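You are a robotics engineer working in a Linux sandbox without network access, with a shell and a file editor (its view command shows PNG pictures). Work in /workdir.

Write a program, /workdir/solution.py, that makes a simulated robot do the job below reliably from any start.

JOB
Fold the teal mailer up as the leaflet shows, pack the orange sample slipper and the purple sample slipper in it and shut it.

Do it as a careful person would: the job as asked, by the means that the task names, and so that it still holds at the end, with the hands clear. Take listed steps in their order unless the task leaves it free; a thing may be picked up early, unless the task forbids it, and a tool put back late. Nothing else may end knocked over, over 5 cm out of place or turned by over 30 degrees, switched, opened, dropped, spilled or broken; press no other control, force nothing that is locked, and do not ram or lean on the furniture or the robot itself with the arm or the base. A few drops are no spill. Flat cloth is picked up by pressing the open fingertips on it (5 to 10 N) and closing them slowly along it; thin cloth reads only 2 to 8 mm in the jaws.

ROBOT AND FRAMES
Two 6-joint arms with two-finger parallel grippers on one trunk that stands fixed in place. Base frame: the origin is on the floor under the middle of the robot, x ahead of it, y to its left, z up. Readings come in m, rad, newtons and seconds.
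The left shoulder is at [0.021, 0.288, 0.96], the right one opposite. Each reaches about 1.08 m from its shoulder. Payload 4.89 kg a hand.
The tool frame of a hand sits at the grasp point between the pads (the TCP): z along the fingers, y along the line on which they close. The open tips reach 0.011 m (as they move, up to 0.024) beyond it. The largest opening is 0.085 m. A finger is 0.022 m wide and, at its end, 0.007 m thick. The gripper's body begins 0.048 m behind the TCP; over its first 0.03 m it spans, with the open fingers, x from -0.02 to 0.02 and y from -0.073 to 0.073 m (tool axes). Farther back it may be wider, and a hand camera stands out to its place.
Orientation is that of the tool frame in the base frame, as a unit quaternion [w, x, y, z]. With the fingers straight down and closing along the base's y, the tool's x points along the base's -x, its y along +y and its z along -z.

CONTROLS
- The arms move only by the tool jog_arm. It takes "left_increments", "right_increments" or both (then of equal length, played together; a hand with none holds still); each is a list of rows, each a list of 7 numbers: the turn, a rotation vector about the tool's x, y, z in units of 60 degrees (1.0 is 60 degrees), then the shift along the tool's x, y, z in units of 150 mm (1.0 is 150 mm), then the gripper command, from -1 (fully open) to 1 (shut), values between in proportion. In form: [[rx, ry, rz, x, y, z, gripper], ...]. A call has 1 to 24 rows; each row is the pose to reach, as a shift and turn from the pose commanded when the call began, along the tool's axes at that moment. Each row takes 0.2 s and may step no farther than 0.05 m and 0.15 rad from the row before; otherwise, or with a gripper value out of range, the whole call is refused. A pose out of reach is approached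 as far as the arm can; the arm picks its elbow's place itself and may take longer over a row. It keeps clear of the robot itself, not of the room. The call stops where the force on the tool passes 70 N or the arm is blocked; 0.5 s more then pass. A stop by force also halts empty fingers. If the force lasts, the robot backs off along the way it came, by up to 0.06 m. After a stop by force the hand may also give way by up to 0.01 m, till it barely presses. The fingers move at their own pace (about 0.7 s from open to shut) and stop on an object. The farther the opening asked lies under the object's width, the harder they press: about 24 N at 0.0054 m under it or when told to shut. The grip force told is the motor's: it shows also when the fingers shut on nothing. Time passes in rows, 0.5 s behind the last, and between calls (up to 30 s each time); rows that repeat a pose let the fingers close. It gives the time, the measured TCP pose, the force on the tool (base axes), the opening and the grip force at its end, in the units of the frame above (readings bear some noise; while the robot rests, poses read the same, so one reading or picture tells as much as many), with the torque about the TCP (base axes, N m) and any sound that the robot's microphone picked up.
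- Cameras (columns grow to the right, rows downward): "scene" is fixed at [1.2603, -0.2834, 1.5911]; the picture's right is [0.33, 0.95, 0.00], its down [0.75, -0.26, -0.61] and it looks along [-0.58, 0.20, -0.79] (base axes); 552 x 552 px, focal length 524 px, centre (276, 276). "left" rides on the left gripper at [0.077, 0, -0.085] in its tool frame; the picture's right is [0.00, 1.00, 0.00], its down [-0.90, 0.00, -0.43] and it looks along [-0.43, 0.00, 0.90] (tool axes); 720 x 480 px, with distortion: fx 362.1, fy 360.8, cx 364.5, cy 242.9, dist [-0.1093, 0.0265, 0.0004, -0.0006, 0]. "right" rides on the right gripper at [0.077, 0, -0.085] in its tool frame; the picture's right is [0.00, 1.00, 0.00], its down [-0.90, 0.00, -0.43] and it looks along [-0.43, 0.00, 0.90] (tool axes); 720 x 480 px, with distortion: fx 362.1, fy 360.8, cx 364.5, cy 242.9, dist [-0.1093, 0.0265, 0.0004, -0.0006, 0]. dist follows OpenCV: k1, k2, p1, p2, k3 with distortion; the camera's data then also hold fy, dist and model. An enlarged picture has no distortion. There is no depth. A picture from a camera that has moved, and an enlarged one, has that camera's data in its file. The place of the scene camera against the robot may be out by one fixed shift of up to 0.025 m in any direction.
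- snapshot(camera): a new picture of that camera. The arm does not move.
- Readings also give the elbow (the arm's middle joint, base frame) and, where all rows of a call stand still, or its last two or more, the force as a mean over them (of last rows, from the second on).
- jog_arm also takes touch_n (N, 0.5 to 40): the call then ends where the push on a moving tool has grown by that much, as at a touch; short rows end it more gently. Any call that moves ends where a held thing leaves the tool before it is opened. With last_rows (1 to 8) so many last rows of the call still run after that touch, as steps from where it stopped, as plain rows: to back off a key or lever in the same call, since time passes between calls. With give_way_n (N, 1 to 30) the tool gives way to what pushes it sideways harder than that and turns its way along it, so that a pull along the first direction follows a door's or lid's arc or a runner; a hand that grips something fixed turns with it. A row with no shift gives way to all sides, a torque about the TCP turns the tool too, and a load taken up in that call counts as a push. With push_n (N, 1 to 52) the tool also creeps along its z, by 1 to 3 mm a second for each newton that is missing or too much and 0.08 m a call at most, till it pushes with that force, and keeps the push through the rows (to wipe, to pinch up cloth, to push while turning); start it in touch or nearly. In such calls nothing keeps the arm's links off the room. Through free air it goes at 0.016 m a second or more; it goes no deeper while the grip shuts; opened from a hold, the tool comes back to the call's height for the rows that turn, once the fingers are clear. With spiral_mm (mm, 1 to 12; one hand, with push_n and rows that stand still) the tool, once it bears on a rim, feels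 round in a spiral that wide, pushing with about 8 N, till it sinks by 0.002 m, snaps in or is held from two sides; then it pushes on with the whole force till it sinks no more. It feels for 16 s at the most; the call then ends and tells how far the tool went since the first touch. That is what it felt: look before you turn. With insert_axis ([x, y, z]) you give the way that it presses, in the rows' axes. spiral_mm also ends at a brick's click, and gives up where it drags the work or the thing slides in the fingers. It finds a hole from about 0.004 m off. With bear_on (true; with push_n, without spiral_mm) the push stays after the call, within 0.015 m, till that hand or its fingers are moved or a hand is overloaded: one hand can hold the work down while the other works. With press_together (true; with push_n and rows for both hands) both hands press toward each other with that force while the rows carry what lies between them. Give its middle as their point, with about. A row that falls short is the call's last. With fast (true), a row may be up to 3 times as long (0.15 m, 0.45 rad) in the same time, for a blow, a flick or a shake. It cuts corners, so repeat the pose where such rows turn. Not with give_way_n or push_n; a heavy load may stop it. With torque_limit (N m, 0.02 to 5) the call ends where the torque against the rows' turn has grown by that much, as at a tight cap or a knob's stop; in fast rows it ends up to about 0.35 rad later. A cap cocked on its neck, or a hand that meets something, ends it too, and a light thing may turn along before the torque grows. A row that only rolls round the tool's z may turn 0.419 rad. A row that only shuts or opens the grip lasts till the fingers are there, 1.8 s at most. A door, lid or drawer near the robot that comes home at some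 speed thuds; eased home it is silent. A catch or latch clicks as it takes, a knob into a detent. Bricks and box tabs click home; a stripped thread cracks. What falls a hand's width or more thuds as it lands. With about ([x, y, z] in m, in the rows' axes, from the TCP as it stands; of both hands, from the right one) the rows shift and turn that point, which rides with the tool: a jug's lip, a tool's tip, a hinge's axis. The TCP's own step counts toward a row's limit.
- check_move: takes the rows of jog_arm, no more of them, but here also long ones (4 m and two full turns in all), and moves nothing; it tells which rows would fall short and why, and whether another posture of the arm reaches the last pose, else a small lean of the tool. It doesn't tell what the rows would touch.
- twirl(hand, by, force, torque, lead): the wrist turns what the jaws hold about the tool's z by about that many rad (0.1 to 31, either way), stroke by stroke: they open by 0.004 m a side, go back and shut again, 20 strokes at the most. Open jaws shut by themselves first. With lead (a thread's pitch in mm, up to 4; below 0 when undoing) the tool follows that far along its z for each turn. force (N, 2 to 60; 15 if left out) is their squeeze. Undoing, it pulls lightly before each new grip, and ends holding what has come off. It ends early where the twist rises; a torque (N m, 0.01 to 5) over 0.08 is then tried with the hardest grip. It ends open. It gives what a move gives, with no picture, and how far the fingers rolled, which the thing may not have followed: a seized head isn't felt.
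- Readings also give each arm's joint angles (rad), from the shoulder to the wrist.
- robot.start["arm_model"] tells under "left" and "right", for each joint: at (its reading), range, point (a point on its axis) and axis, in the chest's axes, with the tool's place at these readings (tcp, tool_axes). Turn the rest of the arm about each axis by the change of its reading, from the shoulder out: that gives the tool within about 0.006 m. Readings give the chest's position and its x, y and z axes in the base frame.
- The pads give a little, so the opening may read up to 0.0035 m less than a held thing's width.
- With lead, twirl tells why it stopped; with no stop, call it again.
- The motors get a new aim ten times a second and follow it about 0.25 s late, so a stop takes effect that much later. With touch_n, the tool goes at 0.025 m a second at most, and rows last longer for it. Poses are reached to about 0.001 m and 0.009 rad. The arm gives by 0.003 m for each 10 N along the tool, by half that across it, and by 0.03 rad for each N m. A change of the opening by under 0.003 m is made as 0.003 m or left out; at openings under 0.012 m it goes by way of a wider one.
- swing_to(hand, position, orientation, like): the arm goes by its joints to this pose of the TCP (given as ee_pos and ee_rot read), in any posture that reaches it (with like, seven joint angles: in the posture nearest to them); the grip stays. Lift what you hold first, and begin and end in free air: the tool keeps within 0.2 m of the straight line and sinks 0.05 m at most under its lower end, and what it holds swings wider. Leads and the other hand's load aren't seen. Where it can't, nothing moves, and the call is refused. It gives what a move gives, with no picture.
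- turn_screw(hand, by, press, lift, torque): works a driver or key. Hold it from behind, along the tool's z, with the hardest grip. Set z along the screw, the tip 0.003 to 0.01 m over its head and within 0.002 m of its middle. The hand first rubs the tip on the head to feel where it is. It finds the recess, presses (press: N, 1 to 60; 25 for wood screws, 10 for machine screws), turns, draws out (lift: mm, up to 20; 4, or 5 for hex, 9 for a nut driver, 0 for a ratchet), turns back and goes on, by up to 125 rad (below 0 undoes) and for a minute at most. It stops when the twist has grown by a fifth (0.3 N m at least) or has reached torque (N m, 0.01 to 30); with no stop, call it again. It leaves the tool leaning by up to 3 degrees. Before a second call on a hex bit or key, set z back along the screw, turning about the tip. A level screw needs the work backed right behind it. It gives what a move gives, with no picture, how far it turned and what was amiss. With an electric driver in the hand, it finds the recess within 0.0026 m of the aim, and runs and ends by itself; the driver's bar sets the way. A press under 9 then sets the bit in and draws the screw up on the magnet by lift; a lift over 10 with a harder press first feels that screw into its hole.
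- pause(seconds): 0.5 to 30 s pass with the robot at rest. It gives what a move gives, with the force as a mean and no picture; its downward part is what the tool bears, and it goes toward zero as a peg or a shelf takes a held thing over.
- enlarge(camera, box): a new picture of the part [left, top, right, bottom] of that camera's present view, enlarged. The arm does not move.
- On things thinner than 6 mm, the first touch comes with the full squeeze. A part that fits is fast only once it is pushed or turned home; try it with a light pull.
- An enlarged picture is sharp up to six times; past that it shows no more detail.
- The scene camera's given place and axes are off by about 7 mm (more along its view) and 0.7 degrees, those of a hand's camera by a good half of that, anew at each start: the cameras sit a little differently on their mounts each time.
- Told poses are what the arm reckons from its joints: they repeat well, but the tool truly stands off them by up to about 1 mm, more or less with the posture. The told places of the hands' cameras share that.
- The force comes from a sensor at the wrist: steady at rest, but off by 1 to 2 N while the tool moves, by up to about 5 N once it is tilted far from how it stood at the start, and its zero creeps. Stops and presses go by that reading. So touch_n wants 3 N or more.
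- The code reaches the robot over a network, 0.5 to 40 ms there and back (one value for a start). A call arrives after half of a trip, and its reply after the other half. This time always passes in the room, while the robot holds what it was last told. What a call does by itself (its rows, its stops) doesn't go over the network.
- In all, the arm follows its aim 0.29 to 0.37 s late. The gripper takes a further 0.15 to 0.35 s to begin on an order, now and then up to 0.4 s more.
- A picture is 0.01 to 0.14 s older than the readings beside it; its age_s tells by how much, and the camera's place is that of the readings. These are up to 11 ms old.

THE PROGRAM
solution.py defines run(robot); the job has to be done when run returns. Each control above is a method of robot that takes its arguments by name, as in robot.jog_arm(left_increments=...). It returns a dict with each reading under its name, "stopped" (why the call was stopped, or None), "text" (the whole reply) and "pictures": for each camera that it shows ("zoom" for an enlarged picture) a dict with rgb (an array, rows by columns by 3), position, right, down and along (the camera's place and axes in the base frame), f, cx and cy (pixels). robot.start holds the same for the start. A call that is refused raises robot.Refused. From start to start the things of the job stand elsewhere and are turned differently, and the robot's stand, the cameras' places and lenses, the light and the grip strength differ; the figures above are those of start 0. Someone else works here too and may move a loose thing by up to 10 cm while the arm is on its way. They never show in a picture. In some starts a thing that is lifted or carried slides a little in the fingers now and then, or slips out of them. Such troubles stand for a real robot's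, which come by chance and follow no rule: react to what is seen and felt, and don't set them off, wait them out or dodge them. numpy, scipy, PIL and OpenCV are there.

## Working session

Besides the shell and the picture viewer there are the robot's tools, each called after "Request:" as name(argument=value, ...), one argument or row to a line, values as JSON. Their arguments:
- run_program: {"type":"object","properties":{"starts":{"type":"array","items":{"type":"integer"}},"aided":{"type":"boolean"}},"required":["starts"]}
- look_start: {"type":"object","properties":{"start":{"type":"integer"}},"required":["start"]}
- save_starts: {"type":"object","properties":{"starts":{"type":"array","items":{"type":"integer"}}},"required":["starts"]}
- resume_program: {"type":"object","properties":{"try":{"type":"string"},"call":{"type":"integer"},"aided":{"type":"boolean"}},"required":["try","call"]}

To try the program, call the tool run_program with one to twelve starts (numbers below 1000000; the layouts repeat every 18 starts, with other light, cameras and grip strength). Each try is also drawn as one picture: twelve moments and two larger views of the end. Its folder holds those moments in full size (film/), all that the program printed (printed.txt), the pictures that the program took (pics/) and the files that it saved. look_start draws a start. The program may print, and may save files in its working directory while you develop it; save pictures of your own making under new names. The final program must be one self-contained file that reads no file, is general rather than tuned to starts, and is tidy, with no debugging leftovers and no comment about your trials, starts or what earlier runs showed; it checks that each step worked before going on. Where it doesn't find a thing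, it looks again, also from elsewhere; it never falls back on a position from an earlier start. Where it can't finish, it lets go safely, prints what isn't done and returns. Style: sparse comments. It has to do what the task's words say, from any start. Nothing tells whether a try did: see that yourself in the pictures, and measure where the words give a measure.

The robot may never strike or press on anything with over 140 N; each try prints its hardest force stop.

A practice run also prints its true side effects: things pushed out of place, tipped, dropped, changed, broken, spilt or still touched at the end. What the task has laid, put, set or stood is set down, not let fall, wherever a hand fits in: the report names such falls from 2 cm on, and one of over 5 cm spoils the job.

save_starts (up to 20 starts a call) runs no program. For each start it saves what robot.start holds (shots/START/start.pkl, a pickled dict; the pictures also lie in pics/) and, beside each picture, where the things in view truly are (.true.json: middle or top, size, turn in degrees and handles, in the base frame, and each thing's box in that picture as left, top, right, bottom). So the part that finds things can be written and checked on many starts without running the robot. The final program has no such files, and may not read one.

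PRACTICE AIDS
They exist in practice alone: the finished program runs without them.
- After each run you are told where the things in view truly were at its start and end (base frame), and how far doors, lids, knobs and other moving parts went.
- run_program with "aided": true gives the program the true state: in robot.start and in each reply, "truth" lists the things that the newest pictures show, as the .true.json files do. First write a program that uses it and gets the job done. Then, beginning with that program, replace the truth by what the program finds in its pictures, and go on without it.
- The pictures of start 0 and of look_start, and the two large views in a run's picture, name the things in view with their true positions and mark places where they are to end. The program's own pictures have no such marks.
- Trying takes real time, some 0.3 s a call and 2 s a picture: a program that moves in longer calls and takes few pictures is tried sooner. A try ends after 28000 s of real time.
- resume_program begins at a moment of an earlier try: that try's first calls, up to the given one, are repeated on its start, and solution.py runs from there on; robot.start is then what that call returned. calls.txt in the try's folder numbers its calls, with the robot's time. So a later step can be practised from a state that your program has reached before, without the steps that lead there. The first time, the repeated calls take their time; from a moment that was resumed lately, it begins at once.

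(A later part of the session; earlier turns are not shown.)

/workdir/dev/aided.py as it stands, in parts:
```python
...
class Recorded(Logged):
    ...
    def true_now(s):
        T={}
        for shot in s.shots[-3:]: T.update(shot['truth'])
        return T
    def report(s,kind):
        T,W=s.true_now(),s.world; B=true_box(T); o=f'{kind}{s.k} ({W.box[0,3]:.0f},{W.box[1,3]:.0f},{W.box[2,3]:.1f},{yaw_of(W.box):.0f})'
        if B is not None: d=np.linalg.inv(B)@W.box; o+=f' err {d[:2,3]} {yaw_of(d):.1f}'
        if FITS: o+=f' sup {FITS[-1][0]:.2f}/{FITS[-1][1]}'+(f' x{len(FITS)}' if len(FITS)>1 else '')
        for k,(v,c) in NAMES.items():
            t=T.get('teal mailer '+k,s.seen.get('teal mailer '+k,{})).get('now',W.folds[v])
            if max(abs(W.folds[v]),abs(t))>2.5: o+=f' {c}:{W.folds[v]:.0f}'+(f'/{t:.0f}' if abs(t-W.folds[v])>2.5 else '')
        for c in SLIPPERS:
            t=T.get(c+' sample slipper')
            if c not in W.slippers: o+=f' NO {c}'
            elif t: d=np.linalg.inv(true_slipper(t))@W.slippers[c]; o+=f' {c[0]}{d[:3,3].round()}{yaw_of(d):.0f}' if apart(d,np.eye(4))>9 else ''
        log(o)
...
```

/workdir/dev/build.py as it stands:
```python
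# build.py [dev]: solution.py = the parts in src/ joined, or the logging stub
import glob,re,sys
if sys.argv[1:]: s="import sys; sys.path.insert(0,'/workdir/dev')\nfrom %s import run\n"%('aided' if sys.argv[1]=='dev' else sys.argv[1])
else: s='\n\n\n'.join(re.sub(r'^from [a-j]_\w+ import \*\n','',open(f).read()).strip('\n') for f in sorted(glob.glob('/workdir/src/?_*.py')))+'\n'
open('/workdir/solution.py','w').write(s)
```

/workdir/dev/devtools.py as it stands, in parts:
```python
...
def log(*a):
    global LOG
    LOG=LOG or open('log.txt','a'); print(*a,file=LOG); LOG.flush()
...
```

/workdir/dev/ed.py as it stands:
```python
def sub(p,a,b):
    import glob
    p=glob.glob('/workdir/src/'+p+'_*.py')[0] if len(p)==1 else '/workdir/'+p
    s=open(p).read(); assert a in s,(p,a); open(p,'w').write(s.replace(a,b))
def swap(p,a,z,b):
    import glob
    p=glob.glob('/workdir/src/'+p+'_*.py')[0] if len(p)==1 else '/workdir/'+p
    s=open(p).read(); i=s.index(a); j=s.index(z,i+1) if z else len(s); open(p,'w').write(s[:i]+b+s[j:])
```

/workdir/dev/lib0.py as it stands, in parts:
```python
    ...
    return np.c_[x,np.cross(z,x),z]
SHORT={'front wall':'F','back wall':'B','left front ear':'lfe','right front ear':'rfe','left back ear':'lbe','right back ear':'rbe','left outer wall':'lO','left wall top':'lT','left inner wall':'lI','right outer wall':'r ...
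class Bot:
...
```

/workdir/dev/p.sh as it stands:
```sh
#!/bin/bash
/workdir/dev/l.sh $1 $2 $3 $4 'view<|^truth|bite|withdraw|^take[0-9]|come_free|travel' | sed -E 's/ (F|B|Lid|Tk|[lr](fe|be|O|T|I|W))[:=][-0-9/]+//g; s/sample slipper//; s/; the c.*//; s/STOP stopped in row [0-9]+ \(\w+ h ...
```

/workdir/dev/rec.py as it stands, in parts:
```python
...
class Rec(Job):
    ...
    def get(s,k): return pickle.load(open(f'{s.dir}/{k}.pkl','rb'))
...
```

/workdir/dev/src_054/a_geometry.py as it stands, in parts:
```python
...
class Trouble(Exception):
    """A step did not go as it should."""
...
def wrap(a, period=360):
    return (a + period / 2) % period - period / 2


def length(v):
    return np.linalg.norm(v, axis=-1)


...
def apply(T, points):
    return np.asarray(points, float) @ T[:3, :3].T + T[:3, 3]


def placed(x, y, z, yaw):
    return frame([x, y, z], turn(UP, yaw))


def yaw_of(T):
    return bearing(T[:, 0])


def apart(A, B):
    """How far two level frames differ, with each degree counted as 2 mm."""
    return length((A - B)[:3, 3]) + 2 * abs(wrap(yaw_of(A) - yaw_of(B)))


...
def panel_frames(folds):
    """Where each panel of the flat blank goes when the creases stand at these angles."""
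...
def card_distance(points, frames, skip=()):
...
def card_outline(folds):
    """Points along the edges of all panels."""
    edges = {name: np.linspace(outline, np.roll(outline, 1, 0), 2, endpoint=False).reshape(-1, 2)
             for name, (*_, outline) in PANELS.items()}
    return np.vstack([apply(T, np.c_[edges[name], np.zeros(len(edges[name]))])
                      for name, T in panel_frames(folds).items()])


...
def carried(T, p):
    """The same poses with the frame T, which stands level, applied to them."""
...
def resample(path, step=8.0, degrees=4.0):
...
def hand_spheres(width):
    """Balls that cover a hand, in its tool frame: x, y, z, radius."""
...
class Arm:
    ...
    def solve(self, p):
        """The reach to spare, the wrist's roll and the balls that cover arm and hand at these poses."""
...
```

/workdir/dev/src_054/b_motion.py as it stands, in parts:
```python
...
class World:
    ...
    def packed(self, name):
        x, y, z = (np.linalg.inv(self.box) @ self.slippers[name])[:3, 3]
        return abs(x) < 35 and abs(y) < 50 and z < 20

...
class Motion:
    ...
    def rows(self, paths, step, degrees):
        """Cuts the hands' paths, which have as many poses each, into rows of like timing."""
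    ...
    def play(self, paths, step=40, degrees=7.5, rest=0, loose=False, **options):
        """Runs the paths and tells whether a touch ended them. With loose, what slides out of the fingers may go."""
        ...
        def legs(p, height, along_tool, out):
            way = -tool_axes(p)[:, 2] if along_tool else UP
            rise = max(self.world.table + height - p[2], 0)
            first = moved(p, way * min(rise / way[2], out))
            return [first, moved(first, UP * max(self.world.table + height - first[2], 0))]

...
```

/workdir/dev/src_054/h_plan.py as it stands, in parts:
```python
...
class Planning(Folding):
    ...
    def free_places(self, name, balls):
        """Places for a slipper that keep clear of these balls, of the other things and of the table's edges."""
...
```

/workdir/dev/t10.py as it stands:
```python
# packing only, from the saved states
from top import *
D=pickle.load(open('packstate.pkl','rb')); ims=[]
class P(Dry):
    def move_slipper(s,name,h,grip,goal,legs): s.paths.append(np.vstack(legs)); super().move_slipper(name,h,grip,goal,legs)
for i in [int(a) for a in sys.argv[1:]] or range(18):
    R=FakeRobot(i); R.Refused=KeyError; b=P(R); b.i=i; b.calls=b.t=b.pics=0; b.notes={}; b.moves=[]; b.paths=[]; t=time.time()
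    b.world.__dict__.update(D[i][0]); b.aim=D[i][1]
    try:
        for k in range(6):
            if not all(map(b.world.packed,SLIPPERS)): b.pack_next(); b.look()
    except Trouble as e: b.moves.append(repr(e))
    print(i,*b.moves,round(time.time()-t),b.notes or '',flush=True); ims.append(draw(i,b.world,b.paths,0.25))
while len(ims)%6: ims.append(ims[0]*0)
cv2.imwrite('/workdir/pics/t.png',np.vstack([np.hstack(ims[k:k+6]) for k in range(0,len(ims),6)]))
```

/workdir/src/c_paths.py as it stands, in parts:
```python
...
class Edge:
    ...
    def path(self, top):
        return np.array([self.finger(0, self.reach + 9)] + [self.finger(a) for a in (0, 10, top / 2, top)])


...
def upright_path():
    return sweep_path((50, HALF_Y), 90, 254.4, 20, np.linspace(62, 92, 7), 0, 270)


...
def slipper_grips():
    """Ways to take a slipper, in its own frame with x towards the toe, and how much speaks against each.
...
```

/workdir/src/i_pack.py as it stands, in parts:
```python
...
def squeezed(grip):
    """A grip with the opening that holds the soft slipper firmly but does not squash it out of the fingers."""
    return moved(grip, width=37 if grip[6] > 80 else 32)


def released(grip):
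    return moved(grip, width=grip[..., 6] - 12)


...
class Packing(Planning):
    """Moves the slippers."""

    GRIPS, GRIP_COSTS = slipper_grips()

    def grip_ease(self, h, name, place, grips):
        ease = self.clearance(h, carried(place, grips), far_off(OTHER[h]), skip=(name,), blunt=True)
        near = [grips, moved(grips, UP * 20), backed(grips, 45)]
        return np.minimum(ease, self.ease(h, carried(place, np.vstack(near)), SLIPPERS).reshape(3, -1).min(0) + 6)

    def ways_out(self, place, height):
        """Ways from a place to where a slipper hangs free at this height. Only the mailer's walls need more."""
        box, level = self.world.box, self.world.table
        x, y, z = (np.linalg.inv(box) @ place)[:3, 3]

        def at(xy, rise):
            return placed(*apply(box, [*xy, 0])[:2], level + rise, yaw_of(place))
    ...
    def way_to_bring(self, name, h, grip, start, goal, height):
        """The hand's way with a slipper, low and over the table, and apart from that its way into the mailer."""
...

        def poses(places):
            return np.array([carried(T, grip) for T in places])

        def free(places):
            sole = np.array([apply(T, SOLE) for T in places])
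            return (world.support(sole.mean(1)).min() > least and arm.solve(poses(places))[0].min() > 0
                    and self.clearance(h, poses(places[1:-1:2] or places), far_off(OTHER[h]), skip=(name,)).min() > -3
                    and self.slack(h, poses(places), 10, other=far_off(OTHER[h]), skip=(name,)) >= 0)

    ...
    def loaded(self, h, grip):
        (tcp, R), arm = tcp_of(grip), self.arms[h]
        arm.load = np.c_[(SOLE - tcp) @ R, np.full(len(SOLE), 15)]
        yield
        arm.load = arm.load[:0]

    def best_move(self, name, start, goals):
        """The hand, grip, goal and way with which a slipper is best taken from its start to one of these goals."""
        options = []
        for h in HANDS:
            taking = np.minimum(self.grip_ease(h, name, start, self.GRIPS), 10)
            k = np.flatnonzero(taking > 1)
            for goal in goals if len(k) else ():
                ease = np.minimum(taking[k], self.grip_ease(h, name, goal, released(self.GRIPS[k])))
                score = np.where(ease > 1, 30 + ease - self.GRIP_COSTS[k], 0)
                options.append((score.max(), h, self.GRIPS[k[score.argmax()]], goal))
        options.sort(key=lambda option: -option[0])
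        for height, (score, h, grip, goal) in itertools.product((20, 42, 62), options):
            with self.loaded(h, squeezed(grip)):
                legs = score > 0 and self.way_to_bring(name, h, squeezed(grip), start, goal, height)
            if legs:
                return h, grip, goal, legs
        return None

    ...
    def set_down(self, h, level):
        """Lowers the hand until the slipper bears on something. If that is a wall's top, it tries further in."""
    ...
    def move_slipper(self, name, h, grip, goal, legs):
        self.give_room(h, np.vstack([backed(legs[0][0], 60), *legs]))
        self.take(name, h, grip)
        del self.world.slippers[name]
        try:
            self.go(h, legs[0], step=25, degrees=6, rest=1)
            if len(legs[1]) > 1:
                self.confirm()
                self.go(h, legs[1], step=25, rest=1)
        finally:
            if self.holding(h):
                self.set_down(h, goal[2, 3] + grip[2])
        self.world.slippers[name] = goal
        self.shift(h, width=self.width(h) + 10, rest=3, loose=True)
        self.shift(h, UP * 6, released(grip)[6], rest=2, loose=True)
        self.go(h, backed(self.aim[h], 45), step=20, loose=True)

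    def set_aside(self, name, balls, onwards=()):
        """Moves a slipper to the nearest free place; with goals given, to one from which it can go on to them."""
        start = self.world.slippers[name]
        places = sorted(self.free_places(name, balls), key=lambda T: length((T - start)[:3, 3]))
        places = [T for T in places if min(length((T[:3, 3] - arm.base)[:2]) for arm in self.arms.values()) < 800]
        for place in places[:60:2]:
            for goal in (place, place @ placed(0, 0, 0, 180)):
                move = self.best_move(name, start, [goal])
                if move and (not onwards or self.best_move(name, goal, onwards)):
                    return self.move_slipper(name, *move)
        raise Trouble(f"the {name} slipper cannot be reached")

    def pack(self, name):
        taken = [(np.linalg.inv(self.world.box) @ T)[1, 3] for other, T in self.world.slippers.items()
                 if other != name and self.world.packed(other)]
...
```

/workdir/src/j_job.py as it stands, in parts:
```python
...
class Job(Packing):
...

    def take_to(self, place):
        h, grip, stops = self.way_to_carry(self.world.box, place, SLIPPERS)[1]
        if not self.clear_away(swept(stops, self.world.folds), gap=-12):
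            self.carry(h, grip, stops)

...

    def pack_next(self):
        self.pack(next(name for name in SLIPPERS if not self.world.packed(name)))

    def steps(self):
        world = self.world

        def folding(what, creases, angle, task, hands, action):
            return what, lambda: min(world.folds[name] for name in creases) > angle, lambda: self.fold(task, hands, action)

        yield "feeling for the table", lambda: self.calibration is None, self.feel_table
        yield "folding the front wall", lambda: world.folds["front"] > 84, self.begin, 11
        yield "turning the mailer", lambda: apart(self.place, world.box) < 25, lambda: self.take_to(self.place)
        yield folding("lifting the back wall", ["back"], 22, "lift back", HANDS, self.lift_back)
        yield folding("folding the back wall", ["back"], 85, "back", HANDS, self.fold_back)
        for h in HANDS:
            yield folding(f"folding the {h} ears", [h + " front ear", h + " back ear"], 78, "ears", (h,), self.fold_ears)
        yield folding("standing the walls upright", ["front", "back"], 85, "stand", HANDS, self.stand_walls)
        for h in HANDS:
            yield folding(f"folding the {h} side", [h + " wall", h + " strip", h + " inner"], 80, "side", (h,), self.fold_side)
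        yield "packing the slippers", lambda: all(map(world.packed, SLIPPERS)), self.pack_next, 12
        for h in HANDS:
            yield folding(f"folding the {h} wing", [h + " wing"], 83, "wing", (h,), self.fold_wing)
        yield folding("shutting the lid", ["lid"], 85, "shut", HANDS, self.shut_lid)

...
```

```bash
cd /workdir && n=$(grep -m1 'STEP pack' runs/056_start36/log.txt | awk '{print $NF}'); dev/p.sh 56 36 $n $((n+140)) | grep -v '^LOOK\|^confirm' | head -120
```

```text
STEP packing the slippers at call 316
take orange right [31 0 20.8 8 -25 270 64]
#322 take R[-200.3 -178 31.7] f[-0.6 1.1 0.5] w65 | BOX [1.4 -1.4 1.2] 0.5
#323 take R[-199 -182.3 22.2] f[-0.7 0.9 3.4] w65
#324 take R[-199.2 -182.5 21.1] f[-0.8 0.3 0.7] w36
 MOVED orange  [298 107 763 -9] -> [298 107 781 -9] tilt 2
#325 take R[-199.1 -182.5 39.1] f[-0.2 0.8 -0.1] w36 g14
 MOVED orange  [298 107 781 -9] -> [330 117 783 -97] tilt 2
#326 move_slipper R[-177.8 -119.6 41.2] f[1.3 -0.8 -0.6] w36 g14
 MOVED teal mailer [449 -88 741 -100] -> [459 -83 745 -104] tilt 3
 MOVED orange  [330 117 783 -97] -> [516 118 761 -171]
#327 move_slipper R[-198.2 87.5 41] f[1 -0.8 0.6] w32 | BOX [-5.3 7.6 5.2] -3.5 tilt 3 STOPthe held thing left the tool
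TROUBLE packing the slippers Trouble('a move was stopped (stopped in row 23 (right hand): the held thing left the tool
STEP packing the slippers at call 335
take orange left [31 0 20.1 8 -20 270 64]
#340 take L[-175.8 8.5 31.7] f[0.5 -0.9 1.3] w65 | BOX [2 -1.7 1.2] 0.0
#341 take L[-178.1 11.9 21.6] f[0.8 -2.1 3.7] w66 | BOX [3.9 -1.2 1.2] 0.0
#342 take L[-177.7 12.5 21] f[0.2 -1.1 1.5] w36
 MOVED orange  [515 122 763 -172] -> [515 122 780 -172] tilt 2
#343 take L[-178.3 11.7 38.3] f[0.1 -1.4 1] w36 g12
 MOVED orange  [515 122 780 -172] -> [489 118 783 165] tilt 2
#344 move_slipper L[-163.9 -25.9 40.7] f[-0 -1.1 0.8] w36 g12
 MOVED orange  [489 118 783 165] -> [494 122 761 176]
#348 move_slipper L[-130.6 -26.1 105] f[0.1 -1.3 1.2] w32 STOPthe held thing left the tool
TROUBLE packing the slippers Trouble('a move was stopped (stopped in row 6 (left hand): the held thing left the tool
STEP packing the slippers at call 354
take orange left [-20 0 3 0 0 180 82]
#359 take L[-228.6 -25.8 16.2] f[-0.1 -0.7 0.8] w82 | BOX [2 -1.4 1.2] 0.1
#360 take L[-228.6 -25.7 3.4] f[0 -0.4 0.8] w82
#361 take L[-228.4 -25.7 4.6] f[0.2 -0.7 2] w40
 MOVED orange  [496 122 761 175] -> [495 122 778 175]
#362 take L[-228.5 -26.1 21.6] f[0.2 -0.6 -0.4] w40 g10
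 MOVED orange  [495 122 778 175] -> [485 142 780 -97]
#363 move_slipper L[-220.9 -58.6 23.7] f[-0.1 -0.2 -0.2] w40 g10
bring true grip [-21.7 0.6 4.3 180.2] 0
 MOVED orange  [485 142 780 -97] -> [486 142 761 -98]
#364 set_down L[-220.8 -58.5 4.6] f[0.7 -0.1 0.5] w40 g10 STOP changed by as much as was asked
#365 move_slipper L[-220.8 -58.4 4.3] f[-0 -0.8 0.7] w50
#366 move_slipper L[-220.8 -58.6 10.7] f[0.2 -0.6 0.8] w70
#367 move_slipper L[-220.7 -58.8 55.4] f[0.1 -0.7 -0.1] w70
STEP packing the slippers at call 371
take orange left [31 0 20.1 8 20 90 64]
#376 take L[-232.7 -5.1 31.2] f[0.3 -0.6 0.6] w65 | BOX [2.2 -1.7 1.2] 0.1
#377 take L[-228.7 -5.8 21.4] f[-1.1 -0.1 3] w65
#378 take L[-228.5 -5.2 21.1] f[-0 0.3 1.9] w36
 MOVED orange  [484 144 762 -102] -> [483 144 779 -103] tilt 2
#379 take L[-228.3 -5.5 38] f[0.2 -0.7 -0.2] w36 g11
 MOVED orange  [483 144 779 -103] -> [486 111 781 -27] tilt 2
#380 move_slipper L[-228.1 -23 40.1] f[-0.2 -1.5 1] w36 g11
#381 move_slipper L[-226.2 -26.2 40] f[-0.5 -1.9 1.1] w36 g11
 MOVED orange  [487 109 782 -20] -> [489 -110 846 -20] tilt 2
#385 move_slipper L[-16.1 32.4 104.9] f[-0.1 -2.5 0.5] w36 g11
bring true grip [33.9 2.8 20.4 94.9] 2
 MOVED orange  [489 -110 846 -20] -> [489 -110 766 -20] tilt 2
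#386 set_down L[-15.8 32.6 24.5] f[0 -2 1.9] w36 g11 | BOX [1.2 -1.9 1.2] 0.1 STOP changed by as much as was asked; the
 MOVED orange  [489 -110 766 -20] -> [493 -103 764 -20]
#387 move_slipper L[-15.8 32.4 23.3] f[0.1 -2 1.8] w46 | BOX [-0 -1.2 1.2] 0.1
#388 move_slipper L[-15.1 32.7 29.6] f[0 -1.8 1.1] w52
#389 move_slipper L[-21.7 17.2 71.5] f[-0 -1.4 1] w52
STEP packing the slippers at call 393
take purple right [-20 0 6.8 -20 0 180 82]
#398 take R[8.6 550 19.2] f[1.1 -0.5 0] w82 | BOX [1.7 -1.1 1.2] -0.0
#399 take R[4.6 551.2 8.1] f[1.4 -0.6 0.1] w82
#400 take R[4.5 551.2 9.1] f[1.2 -0.5 0.6] w39
 MOVED purple  [1005 -209 761 -27] -> [1005 -209 778 -27]
#401 take R[4.3 551 25.7] f[0.9 -0.5 -0.8] w40 g8
 MOVED purple  [1005 -209 778 -27] -> [834 -231 779 -98]
#402 move_slipper R[51.8 374.5 27.8] f[0.3 0.4 0.6] w40 g8
bring true grip [-22.1 -0.4 9 -178.7] 0
 MOVED purple  [834 -231 779 -98] -> [834 -231 761 -98]
#403 set_down R[51.7 374.3 8.9] f[0.1 0 1.3] w40 g8 STOP changed by as much as was asked; the
#404 move_slipper R[51.4 374.6 8.6] f[0.1 -0.3 0.9] w50
#405 move_slipper R[51.5 374.6 15] f[0 -0.1 0.8] w70
#406 move_slipper R[53.4 359.2 56.8] f[0.2 -0 0.3] w70
STEP packing the slippers at call 410
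take purple right [31 0 17 8 0 90 64]
#417 take R[42.8 428.8 29.9] f[0 0.3 0.9] w66 | BOX [1.5 -1.6 1.2] 0.2
#418 take R[42.9 427.2 18.3] f[0.1 -0.2 1.7] w66
#419 take R[42.8 426.3 17.7] f[0.4 0.2 -0] w36
 MOVED purple  [829 -232 763 -95] -> [829 -232 781 -95] tilt 2
#420 take R[42.7 426.6 35.6] f[0.1 0 -0.2] w36 g11
 MOVED purple  [829 -232 781 -95] -> [820 -208 761 -92]
 MOVED folded pink t-shirt [1213 -136 750 -8] -> [1211 -131 791 -7]
#421 move_slipper R[-20.3 371 37.3] f[0.1 0.3 0.1] w32 STOPthe held thing left the tool
TROUBLE packing the slippers Trouble('a move was stopped (stopped in row 6 (right hand): the held thing left the tool
 MOVED folded pink t-shirt [1211 -131 791 -7] -> [1213 -136 750 -8]
 MOVED folded pink t-shirt [1213 -136 750 -8] -> [1211 -131 791 -7]
STEP packing the slippers at call 429
take purple right [31 0 17 8 0 90 64]
 MOVED folded pink t-shirt [1211 -131 791 -7] -> [1213 -136 750 -8]
#436 take R[20.7 408.5 29.6] f[-0.1 0.1 0.4] w66 | BOX [1.4 -1.5 1.2] 0.1
#437 take R[20.5 407.1 17.1] f[-0.1 0.5 2.3] w63
#438 take R[20.4 406.6 17.4] f[-0.1 0.7 0.4] w36
 MOVED purple  [816 -209 763 -89] -> [816 -209 780 -89] tilt 2
#439 take R[20.7 406.7 34.5] f[0.2 0.4 -0.6] w36 g12
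 MOVED purple  [816 -209 780 -89] -> [659 110 783 -12] tilt 2
#440 move_slipper R[-271.9 135.7 37.7] f[-0 0.9 0.6] w36 g13
 MOVED purple  [659 110 783 -12] -> [435 -90 848 -12] tilt 2
#444 move_slipper R[-20 -28.6 102.9] f[-0.3 0.4 0.4] w36 g12
bring true grip [34.3 1.4 15.3 86.9] 2
 MOVED purple  [435 -90 848 -12] -> [434 -89 767 -12] tilt 2
#445 set_down R[-20.6 -28.9 21.3] f[-0.4 0.6 0.1] w36 g12
 MOVED purple  [434 -89 767 -12] -> [434 -80 764 -15]
#446 move_slipper R[-20.9 -28.7 20.9] f[-0.1 0.6 0.9] w46 | BOX [1.7 -2.5 1.2] 0.1
#447 move_slipper R[-20.9 -28.9 27] f[-0.2 0.6 0.2] w52
#448 move_slipper R[-27 -28.9 71.2] f[-0.5 0.5 0] w52
STEP folding the left wing at call 453
```

```bash
cd /workdir/dev && grep -E '^#32[5-9] |^#33[01] |^take[0-9]' ../runs/056_start36/log.txt | cut -c1-330 | head -9; cat > t12.py <<'EOF'
from rec import *
r=Rec(56,36)
k=[k for k in range(r.count) if r.get(k)['kind']=='take' and r.get(k)['n']>316][0]
D=r.get(k); r.world.__dict__.update(D['before']); r.aim=r.get(k-1)['aim']; W=r.world
def ms(name,h,grip,goal,legs):
    print(h,grip); P=resample(np.c_[legs[0][:,:5],np.unwrap(legs[0][:,5],period=360),legs[0][:,6]],40,20)
    sp,roll,b=r.arms[h].solve(P); Bi=np.linalg.inv(W.box)
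    d=card_distance(apply(Bi,b[...,:3]),panel_frames(W.folds))-b[...,3]
    for p,s,ro,dd,bb in zip(carried(Bi,P),sp,roll,d,b): print(p.round(),round(s),round(ro),round(dd.min()),dd.argmin(),apply(Bi,bb[dd.argmin(),:3]).round())
r.move_slipper=ms; r.pack('orange'); print(len(hand_spheres(30)))
EOF
python3 t12.py
```

```text
take3 (650,-99,739.8,-15) err [-0.   0.7] -0.2
#325 take<take R[-199.1 -182.5   39.1] f[-0.2  0.8 -0.1] w36 g14 F=90 B=91 lfe=90 lbe=90 lO=90 lT=87 lI=92 rfe=90 rT=87 rI=92 | BOX [ 1.4 -1.4  1.2] 0.5 tilt 0 
take22 (451,-87,739.8,-100) err [-1.5  1.8] -0.4 F:91 B:92 lfe:89 lbe:87 lO:91 lT:90/87 lI:90 rfe:91 rbe:89 rO:89 rT:90/87 rI:90
#326 move_slipper<pack R[-177.8 -119.6   41.2] f[ 1.3 -0.8 -0.6] w36 g14 F=90 B=91 lfe=90 lbe=90 lO=90 lT=87 lI=92 rfe=90 rT=87 rI=92 | BOX [ 1.4 -1.4  1.2] 0.5 tilt 0 
#327 move_slipper<pack R[-198.2   87.5   41. ] f[ 1.  -0.8  0.6] w32 F=90 B=91 lfe=90 lbe=90 lO=90 lT=87 lI=92 rbe=90 rI=92 | BOX [-5.3  7.6  5.2] -3.5 tilt 3 STOP stopped in row 23 (right hand): the held thing left the tool; the commanded pose is now th
#328 come_free R[-198.3   87.2   41.1] f[ 0.9 -0.6  0.5] w54 F=90 B=90 lfe=90 lbe=90 lO=90 lT=87 lI=92 rbe=90 rI=92 | BOX [-5.7  9.5  4.2] -3.5 tilt 2 
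#329 come_free<step R[-194.    77.5   67.2] f[ 0.6 -0.4  0.6] w54 F=90 B=90 lfe=90 lbe=90 lO=90 lT=87 lI=92 rT=87 rI=92 | BOX [-5.7  9.5  1.2] -4.5 tilt 0 
#330 travel<give_room R[249.3  -5.1 339.6] f[-0.1 -0.1  0.1] w85 F=90 B=90 rfe=90 rbe=90 rO=90 rT=87 rI=92 | BOX [-5.7  9.5  1.2] -4.5 tilt 0 
#331 travel<withdraw L[-156.   -86.6  370.8] f[-0.4 -1.8  0.8] w85 lfe=90 lO=90 lT=87 rfe=90 rbe=90 rO=90 rT=87 rI=92 | BOX [-5.7  9.5  1.2] -4.5 tilt 0 
right [ 31.    0.   20.8   8.  -25.  270.   64. ]
[-197. -183.   41.   -8.   25.  450.   32.] 236 -126 41 57 [-78.  -4. 315.]
[-195. -173.   41.   -2.   25.  436.   32.] 264 -114 35 57 [-43.  -3. 310.]
[-193. -164.   41.    5.   24.  422.   32.] 292 -101 30 57 [ -9.  -3. 302.]
[-191. -155.   41.   11.   24.  408.   32.] 309 -89 24 57 [ 24.  -3. 292.]
[-188. -147.   41.   15.   21.  397.   32.] 297 -78 26 39 [-97. -62. 119.]
[-185. -139.   41.   19.   18.  385.   32.] 282 -67 27 39 [-78. -73. 118.]
[-179. -125.   41.   24.   11.  368.   32.] 255 -48 33 39 [-57. -94. 118.]
[-175. -108.   41.   26.    4.  352.   32.] 237 -31 30 31 [-132.  -86.   99.]
[-173.  -87.   41.   26.   -2.  338.   32.] 225 -17 25 31 [-126.  -77.   99.]
[-174.  -62.   41.   25.   -8.  325.   32.] 221 -4 23 16 [-130.  -35.   81.]
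[-177.  -31.   41.   23.  -13.  313.   32.] 225 7 21 16 [-129.  -14.   81.]
[-182.    5.   41.   20.  -17.  301.   32.] 233 18 24 16 [-132.   12.   81.]
[-186.   25.   41.   18.  -19.  296.   32.] 238 22 24 41 [-167.   24.  162.]
[-190.   46.   41.   16.  -21.  290.   32.] 243 27 13 57 [ 44.  -1. 235.]
[-194.   67.   41.   14.  -22.  285.   32.] 248 31 -2 18 [-130.   55.  100.]
[-199.   89.   41.   12.  -23.  280.   32.] 252 36 -17 57 [ 18.  29. 237.]
[-204.  112.   41.   10.  -24.  275.   32.] 258 40 -35 57 [  4.  46. 238.]
[-209.  135.   41.    8.  -25.  270.   32.] 254 45 -47 56 [-19.  54. 239.]
43
```

```bash
cd /workdir/dev && cat > a.py <<'EOF'
from ed import *
sub('c','np.linspace(62, 92, 7)','np.linspace(59.5, 89.5, 7)')
sub('i','poses(places[1:-1:2] or places)','poses(places)')
swap('i','    def set_aside','    def pack','''    def set_aside(self, name, balls, onwards=()):
        """Moves a slipper to the nearest free place; with goals given, to one from which it can go on to them."""
        start = self.world.slippers[name]
        self.dead_ends += [start] * bool(onwards)
        places = sorted(self.free_places(name, balls), key=lambda T: length((T - start)[:3, 3]))
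        places = [T for T in places if min(length((T[:3, 3] - arm.base)[:2]) for arm in self.arms.values()) < 800]
        for place, yaw in itertools.product(places[:40:3] + places[40::7][:40], (0, 180)):
            goal = place @ placed(0, 0, 0, yaw)
            move = all(apart(goal, T) > 40 for T in self.dead_ends) and self.best_move(name, start, [goal])
            if move and (not onwards or all(self.best_move(name, goal @ off, onwards) for off in STRAYS)):
                return self.move_slipper(name, *move)
        raise Trouble(f"the {name} slipper cannot be reached")

''')
sub('i','GATES = ','STRAYS = (placed(10, 12, 0, 5), placed(0, -12, 0, -5))\nGATES = ')
sub('i','''    GRIPS, GRIP_COSTS = slipper_grips()
''','''    GRIPS, GRIP_COSTS = slipper_grips()

    def __init__(self, robot):
        super().__init__(robot)
        self.dead_ends = []
''')
EOF
python3 a.py && time python3 t10.py; cat > t12.py <<'EOF'
from rec import *
import time
r=Rec(56,25); D=r.get(29); r.world.__dict__.update(D['after']); r.aim=D['aim']; W=r.world
def ms(name,h,grip,goal,legs): print(name,h,grip,goal[:2,3],yaw_of(goal),round(time.process_time())); W.slippers[name]=goal
r.move_slipper=ms
for k in range(5):
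    if not all(map(W.packed,SLIPPERS)): r.pack_next()
EOF
python3 t12.py
```

```text
0 or(31,26)>506,-89^20 pr(-20,20)>825,-211^20 pr(31,8)>441,-106^20 2 
1 or(31,8)>735,-199^62 or(31,22)>523,-168^20 pr(31,8)>464,-182^20 10 
2 ol(31,26)>545,19^20 pl(31,36)>808,159^20 pl(31,8)>484,-9^20 1 
3 ol(31,36)>477,21^20 pr(31,49)>805,130^20 pl(31,8)>416,-7^20 2 
4 ol(31,22)>530,18^20 pl(31,9)>469,-10^20 0 
5 ol(31,26)>556,43^20 pl(-20,48)>807,135^20 pl(31,8)>495,39^20 2 {'take<move_slipper l spare': -2}
6 ol(31,26)>556,28^20 pr(25,40)>824,-198^20 pr(31,8)>495,0^20 2 
7 or(31,26)>554,-60^20 pr(-20,20)>796,-122^20 pr(31,13)>489,-77^20 3 
8 ol(31,8)>720,32^20 ol(31,8)>720,32^20 or(31,26)>534,-69^20 pr(31,8)>473,-41^20 17 
9 ol(31,26)>540,69^20 pl(31,41)>854,332^20 pl(31,8)>479,65^20 1 
10 ol(31,22)>540,32^20 pr(31,8)>479,28^62 1 
11 ol(31,26)>511,-35^20 pl(31,9)>450,-29^20 0 
12 ol(31,22)>549,29^20 pl(31,22)>488,25^20 1 {'take<move_slipper l spare': -1}
13 ol(31,26)>532,-6^20 pl(31,26)>827,203^20 pl(31,8)>471,22^20 1 
14 ol(31,26)>525,105^20 pl(31,17)>464,77^20 0 
15 ol(31,26)>518,120^20 pl(-20,20)>853,323^20 pl(31,8)>457,92^20 1 
16 or(31,26)>542,-65^20 pl(31,17)>477,-82^20 0 
17 ol(31,26)>509,14^20 pl(31,49)>777,-92^20 pr(31,8)>448,-14^20 2 
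orange left [31.   0.  17.8  8.  -5.  90.  64. ] [381.3 307.9] -50.250000000000014 4
orange left [ 31.    0.   20.8   8.  -25.  270.   64. ] [451.  18.] -90.09459962540065 4
purple right [-20.    0.    8.5 -30.    0.    0.   82. ] [ 793.7 -121.6] -5.250000000000001 6
purple right [ 31.   0.  17.   8.   0. 270.  64.] [390.   14.1] -90.09459962540065 7
real	0m48.876s
user	0m48.304s
sys	0m0.752s
```

```bash
cd /workdir/dev && sed -i 's/draw(i,b.world,b.paths,0.25)/draw(i,b.world,b.paths,0.25 if len(sys.argv)<2 else 0.35)/; s/%6/%NC/; s/k:k+6/k:k+NC/; s/len(ims),6)/len(ims),NC)/; s/^D=pickle/NC=6 if len(sys.argv)<2 else 3; D=pickle/' t10.py && python3 t10.py 1 8 10
```

```text
1 or(31,8)>735,-199^62 or(31,22)>523,-168^20 pr(31,8)>464,-182^20 10 
8 ol(31,8)>720,32^20 ol(31,8)>720,32^20 or(31,26)>534,-69^20 pr(31,8)>473,-41^20 16 
10 ol(31,22)>540,32^20 pr(31,8)>479,28^62 1 
```

View /workdir/pics/t.png

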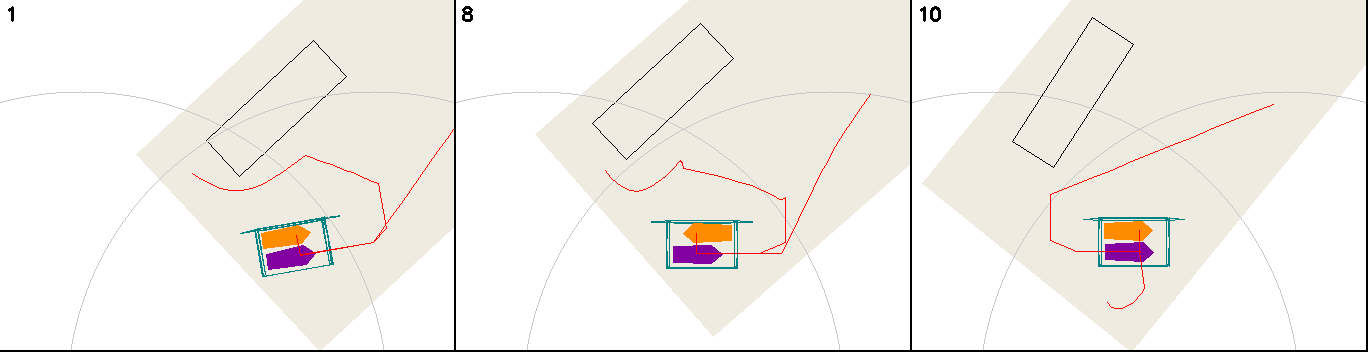

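```bash
cd /workdir && for r in "56 33" "54 29"; do set -- $r; n=$(grep -B1 -m1 'TROUBLE pack' runs/0$1_start$2/log.txt | head -1 | grep -oE '^#[0-9]+' | tr -d '#'); dev/p.sh $1 $2 $((n-5)) $((n+1)) | grep -v '^LOOK\|^confirm'; done; grep -il 'fall\|fell' runs/05*/*.txt | head; ls runs/056_start33
```

```text
#394 move_slipper L[-239.5 134.3 36.9] f[-0.2 -0.5 0.2] w35 g13 | BOX [-0 1.5 1.5] -0.3
#395 move_slipper L[-239.3 134.5 36.9] f[-0 -0.7 0.2] w35 g12
 MOVED purple  [607 387 783 -175] -> [471 343 761 -174]
#399 move_slipper L[-163.6 -26.5 53.7] f[0.3 -0.9 0] w32 STOPthe held thing left the tool
TROUBLE packing the slippers Trouble('a move was stopped (stopped in row 12 (left hand): the held thing left the tool
#361 take L[-325.7 400.6 30.2] f[0.1 0.3 0.3] w64 | BOX [1 -1.8 0.5] 0.4
#362 take L[-323.9 402.7 20.8] f[-1 0.7 2.9] w64
#363 take L[-324.1 402.6 19.6] f[-1.1 0.5 1.7] w36
 MOVED purple  [952 159 763 -17] -> [952 158 781 -17] tilt 3
#364 take L[-323.6 402.4 37.3] f[-0.1 0.4 -0.5] w36 g15
 MOVED purple  [952 158 781 -17] -> [911 157 761 -17]
 MOVED roll of parcel tape [1115 522 764 2] -> [1002 526 764 2]
#365 move_slipper L[-299.9 310.9 38.3] f[-0.2 1.2 0.2] w32 STOPthe held thing left the tool
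TROUBLE packing the slippers Trouble('a move was stopped (stopped in row 6 (left hand): the held thing left the tool
calls.txt
film
film.png
log.txt
pics
printed.txt
solution.py
```

```bash
cd /workdir
sed -n 205,262p src/e_fit.py; grep -n -A32 'class Silhouettes' src/*.py | cut -d- -f3- | cut -c1-150
```

```text
        for box in [box for i, (box, _) in enumerate(guesses) if not i or np.abs(box - guesses[0][0]).max() > 0.2]:
            fit = MailerFit(views, box, folds)
            best = max(best, (fit.recover(outlines), fit), key=lambda found: found[0])
    return best[1]


class SlipperFit:
    """Matches a slipper's outline to the patches of its colour. What is teal may hide it."""

    RIM = ((-69, 5), (-65, 14), (-55, 21), (-40, 23), (28, 27), (50, 24), (60, 19), (66, 12), (69, 3))
    SOLE = np.array([(k * x, k * y * side, z) for x, y in RIM for side in (-1, 1) for k, z in ((0.96, 1), (1, 14))])
    STRAP = np.array([(x, half * cos(a), 14 + rise * sin(a)) for x, half, rise in ((-8, 24, 0), (8, 26, 27), (54, 22, 10))
                      for a in range(0, 181, 20)])

    def __init__(self, views, name, near):
        self.views, self.name = views, name
        colour, open_ = [view.layers[name] for view in views], [1 - view.layers["teal"] * 0.9 for view in views]
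        self.colour, self.area, self.gain = (Silhouettes(views, gains, near, 1) for gains in (
            colour, open_, [c - o / 2 for c, o in zip(colour, open_)]))

    def shapes(self, T, margin=0):
        return [apply(T, shape * (1 + margin / np.r_[SLIPPER_HALF, 41])) for shape in (self.SOLE, self.STRAP)]

    def score(self, T):
        return self.gain.score(self.shapes(T))

    def shown(self, T):
        return self.area.score(self.shapes(T)) > 4000

    def overlap(self, T):
        inside, around = (self.colour.score(self.shapes(T, margin)) for margin in (0, 18))
        return inside / (self.area.score(self.shapes(T)) + around - inside + 800)

    def settle(self, T, aloft=False):
        return climb(self.score, T, (4, 2, 1), 50, aloft)[0]

    def patches(self, level):
        found = []
        for view in self.views:
            mask = view.layers[self.name] * view.layers["clear"] > 0.6
            _, _, sizes, middles = cv2.connectedComponentsWithStats(mask.astype(np.uint8))
            for size, ray in zip(sizes[1:, 4], view.rays(middles)[1:]):
                far = (level + 18 - view.pose[2, 3]) / min(ray[2], -0.1)
                point = view.pose[:3, 3] + far * ray
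                if 900 < size * (far / view.focal[0]) ** 2 < 25000 and all(length(point - p) > 25 for p in found):
                    found.append(point)
        return found

    def near(self, places):
        """Poses near these places that cover a fair part of a patch."""
        turned = [max((placed(*place, yaw) for yaw in range(0, 360, 20)), key=self.score) for place in places]
        rough = [climb(self.score, T, (16, 8), 50)[0] for T in turned]
        return [T for T in rough if self.overlap(T) > 0.35]

    def best(self, poses):
        """The best match that starts from one of these poses, whichever way the toe points, and its overlap."""
        found = [max((self.settle(T @ placed(0, 0, 0, yaw)) for yaw in (0, 180)), key=self.score) for T in poses]
        return max([(0, None)] + [(self.overlap(T), T) for T in found if self.shown(T)], key=lambda match: match[0])
src/e_fit.py:25:class Silhouettes:
    """Scores how well a set of convex shapes covers one colour in the pictures, in square millimetres."""

    def __init__(self, views, gains, place, grain):
        self.sheets = []
        for view, gain in zip(views, gains):
            pixel = length(place - view.pose[:3, 3]) / view.focal[0]
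            scale = min(pixel / grain, 1)
            small = cv2.resize(gain * view.layers["clear"], None, fx=scale, fy=scale, interpolation=cv2.INTER_AREA)
            self.sheets.append((view, scale, small * np.float32(pixel / scale) ** 2))

    def score(self, shapes):
        total, ends = 0, np.cumsum([len(shape) for shape in shapes])[:-1]
        for view, scale, gain in self.sheets:
            pixels = (view.project(np.vstack(shapes)) + 0.5) * scale - 0.5
            low, high = np.clip([pixels.min(0), pixels.max(0) + 2], 0, gain.shape[::-1]).astype(int)
            part = gain[low[1]:high[1], low[0]:high[0]]
            if part.size:
                mask = np.zeros(part.shape, np.uint8)
                for corners in np.split(((pixels - low) * 16).clip(-1e5, 1e5).astype(np.int32), ends):
                    cv2.fillConvexPoly(mask, cv2.convexHull(corners), 1, shift=4)
                total += float((part * mask).sum())
        return total


def climb(score, T, steps, lever, aloft=False):
    """Shifts and turns a level frame for as long as its score grows."""
    best, ways = score(T), np.eye(4)[:3 + aloft]
    for step in steps:
        moves = [placed(x, y, z, np.degrees(a / lever)) for x, y, a, z in np.vstack([ways, -ways]) * step]
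        for _ in range(8):
            value, onwards = max(((score(T @ move), T @ move) for move in moves), key=lambda found: found[0])
            if value <= best:
```

```bash
cd /workdir/dev && cat > a.py <<'EOF'
from ed import *
sub('i','''        self.dead_ends = []
''','''        self.dead_ends, self.dropped = [], set()
''')
swap('i','    def best_move','    def take','''    def best_move(self, name, start, goals, heights):
        """The hand, grip, goal and way with which a slipper is best taken from its start to one of these goals."""
        options = []
        for h in HANDS:
            taking = np.minimum(self.grip_ease(h, name, start, self.GRIPS), 10)
            for goal, turned in itertools.product(goals, (False, True)):
                k = np.flatnonzero((taking > 1) & ((self.GRIPS[:, 5] > 135) == turned))
                if len(k):
                    ease = np.minimum(taking[k], self.grip_ease(h, name, goal, released(self.GRIPS[k])))
                    score = np.where(ease > 1, 30 + ease - self.GRIP_COSTS[k], 0)
                    options.append((score.max(), h, self.GRIPS[k[score.argmax()]], goal))
        options.sort(key=lambda option: -option[0])
        for height, (score, h, grip, goal) in itertools.product(heights, options):
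            with self.loaded(h, squeezed(grip)):
                legs = score > 0 and self.way_to_bring(name, h, squeezed(grip), start, goal, height)
            if legs:
                return h, grip, goal, legs
        return None

''')
sub('i','''        del self.world.slippers[name]
''','''        del self.world.slippers[name]
        self.dropped.add(name)
''')
sub('i','''                self.set_down(h, goal[2, 3] + grip[2])
''','''                self.set_down(h, goal[2, 3] + grip[2])
                self.dropped.remove(name)
''')
swap('i','    def set_aside',None,'''    def move_aside(self, name, balls, heights, onwards=()):
        """A move to the nearest free place; with goals given, to one from which the slipper can go on to them."""
        start = self.world.slippers[name]
        places = sorted(self.free_places(name, balls), key=lambda T: length((T - start)[:3, 3]))
        places = [T for T in places if min(length((T[:3, 3] - arm.base)[:2]) for arm in self.arms.values()) < 800]
        for place, yaw in itertools.product(places[:40:3] + places[40::7][:40], (0, 180)):
            goal = place @ placed(0, 0, 0, yaw)
            move = all(apart(goal, T) > 40 for T in self.dead_ends) and self.best_move(name, start, [goal], heights)
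            if move and (not onwards or all(self.best_move(name, goal @ off, onwards, heights) for off in STRAYS)):
                return move
        return None

    def set_aside(self, name, balls):
        move = self.move_aside(name, balls, HEIGHTS[0]) or self.move_aside(name, balls, HEIGHTS[1])
        if not move:
            raise Trouble(f"the {name} slipper cannot be set aside")
        self.move_slipper(name, *move)

    def stowed(self, name):
        return self.world.packed(name) and name not in self.dropped

    def pack(self, name):
        """Takes a slipper to its place in the mailer, or else to where it can be gripped anew."""
        world, start = self.world, self.world.slippers[name]
        taken = [(np.linalg.inv(world.box) @ T)[1, 3] for other, T in world.slippers.items()
                 if other != name and world.packed(other)]
        x, y = SLOTS[bool(taken and taken[0] > 0)]
        goals = [world.box @ placed(-x * cos(yaw), y, CARD + 0.5, yaw) for yaw in (0, 180)]
        card = apply(world.box, card_outline(world.folds))
        self.dropped.discard(name)
        for heights in HEIGHTS:
            move = self.best_move(name, start, goals, heights)
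            if not move:
                self.dead_ends.append(start)
                move = self.move_aside(name, np.c_[card, np.full(len(card), 45)], heights, goals)
            if move:
                return self.move_slipper(name, *move)
        raise Trouble(f"the {name} slipper cannot be reached")
''')
sub('i','STRAYS = (placed(10, 12, 0, 5), placed(0, -12, 0, -5))','HEIGHTS = ((20, 42), (62,))\nSTRAYS = (np.eye(4), placed(10, 12, 0, 5), placed(0, -12, 0, -5))')
sub('j','next(name for name in SLIPPERS if not self.world.packed(name))','next(name for name in SLIPPERS if not self.stowed(name))')
sub('j','all(map(world.packed, SLIPPERS)), self.pack_next, 12','all(map(self.stowed, SLIPPERS)), self.pack_next, 16')
EOF
python3 a.py && time python3 t10.py
```

```text
0 or(31,26)>506,-89^20 pr(-20,20)>825,-211^20 pr(31,8)>441,-106^20 3 
1 ol(-20,0)>735,-199^20 or(31,22)>523,-168^20 pr(31,8)>464,-182^20 12 
2 ol(31,26)>545,19^20 pl(31,36)>808,159^20 pl(31,8)>484,-9^20 2 
3 ol(31,36)>477,21^20 pr(31,49)>805,130^20 pl(31,8)>416,-7^20 3 
4 ol(31,22)>530,18^20 pl(31,9)>469,-10^20 1 
5 ol(31,26)>556,43^20 pl(-20,48)>807,135^20 pl(31,8)>495,39^20 2 {'take<move_slipper l spare': -2}
6 ol(31,26)>556,28^20 pr(25,40)>824,-198^20 pr(31,8)>495,0^20 4 
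7 or(31,26)>554,-60^20 pr(-20,20)>796,-122^20 pr(31,13)>489,-77^20 5 
8 ol(31,8)>720,32^20 or(31,26)>534,-69^20 pr(31,8)>473,-41^20 27 
9 ol(31,26)>540,69^20 pl(31,41)>854,332^20 pl(31,8)>479,65^20 1 
10 ol(31,22)>540,32^20 pr(-20,0)>818,-190^20 pl(31,9)>479,4^42 52 
11 ol(31,26)>511,-35^20 pl(31,9)>450,-29^20 0 
12 ol(31,22)>549,29^20 pl(31,22)>488,25^20 1 {'take<move_slipper l spare': -1}
13 ol(31,26)>532,-6^20 pl(31,26)>827,203^20 pl(31,8)>471,22^20 2 
14 ol(31,26)>525,105^20 pl(31,17)>464,77^20 0 
15 ol(31,26)>518,120^20 pl(-20,20)>853,323^20 pl(31,8)>457,92^20 1 
16 or(31,26)>542,-65^20 pl(31,17)>477,-82^20 1 
17 ol(31,26)>509,14^20 pl(31,49)>777,-92^20 pr(31,8)>448,-14^20 2 
real	2m0.970s
user	1m59.550s
sys	0m1.564s
```

```bash
cd /workdir/dev && cat > s_drop.py <<'EOF'
from aided import *
class T(Watched):
    left={'orange':3,'purple':3}; leg=None; rng=np.random.default_rng(os.getpid())
    def move_slipper(s,name,h,grip,goal,legs):
        s.leg=legs[1] if len(legs[1])>3 and s.left[name] else None; s.name,s.grip=name,grip
        super().move_slipper(name,h,grip,goal,legs)
    def go(s,h,*path,**o):
        if path[0] is not s.leg: return super().go(h,*path,**o)
        s.left[s.name]-=1; R=s.rows({h:path[0]},25,7.5)[h]; L=carried(np.linalg.inv(s.world.box),R)
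        c=L[:,:2]-31*np.c_[cos(L[:,5]-s.grip[5]),sin(L[:,5]-s.grip[5])]
        k=np.flatnonzero((L[:,2]>95)&(abs(c[:,0])<150)&(c[:,1]>-100)); k=s.rng.choice(k)
        log('DROP',s.name,'at',c[k]); R=R[:k+5].copy(); R[k:k+2,6]=50
        s.play({h:R},26,8,2,True); raise Trouble('dropped on purpose')
    def report(s,kind):
        super().report(kind)
        if kind=='LOOK' and s.world.folds['right wall']>80:
            for c in SLIPPERS:
                t=s.true_now().get(c+' sample slipper'); Bi=np.linalg.inv(s.world.box)
                if t:
                    p=apply(Bi,np.array(t['centre'])*1000); m=s.world.slippers.get(c)
                    if length(p)<260: log('  TRUE',c,p.round(),round(wrap(t['yaw']+90-yaw_of(s.world.box))),'tilt',t['tilt'],'seen',None if m is None else ((Bi@m)[:3,3].round()+[0,0,21],round(yaw_of(Bi@m))))
def run(robot):
    import aided; aided.run(robot,T)
EOF
python3 build.py s_drop
```

```text
(no output)
```

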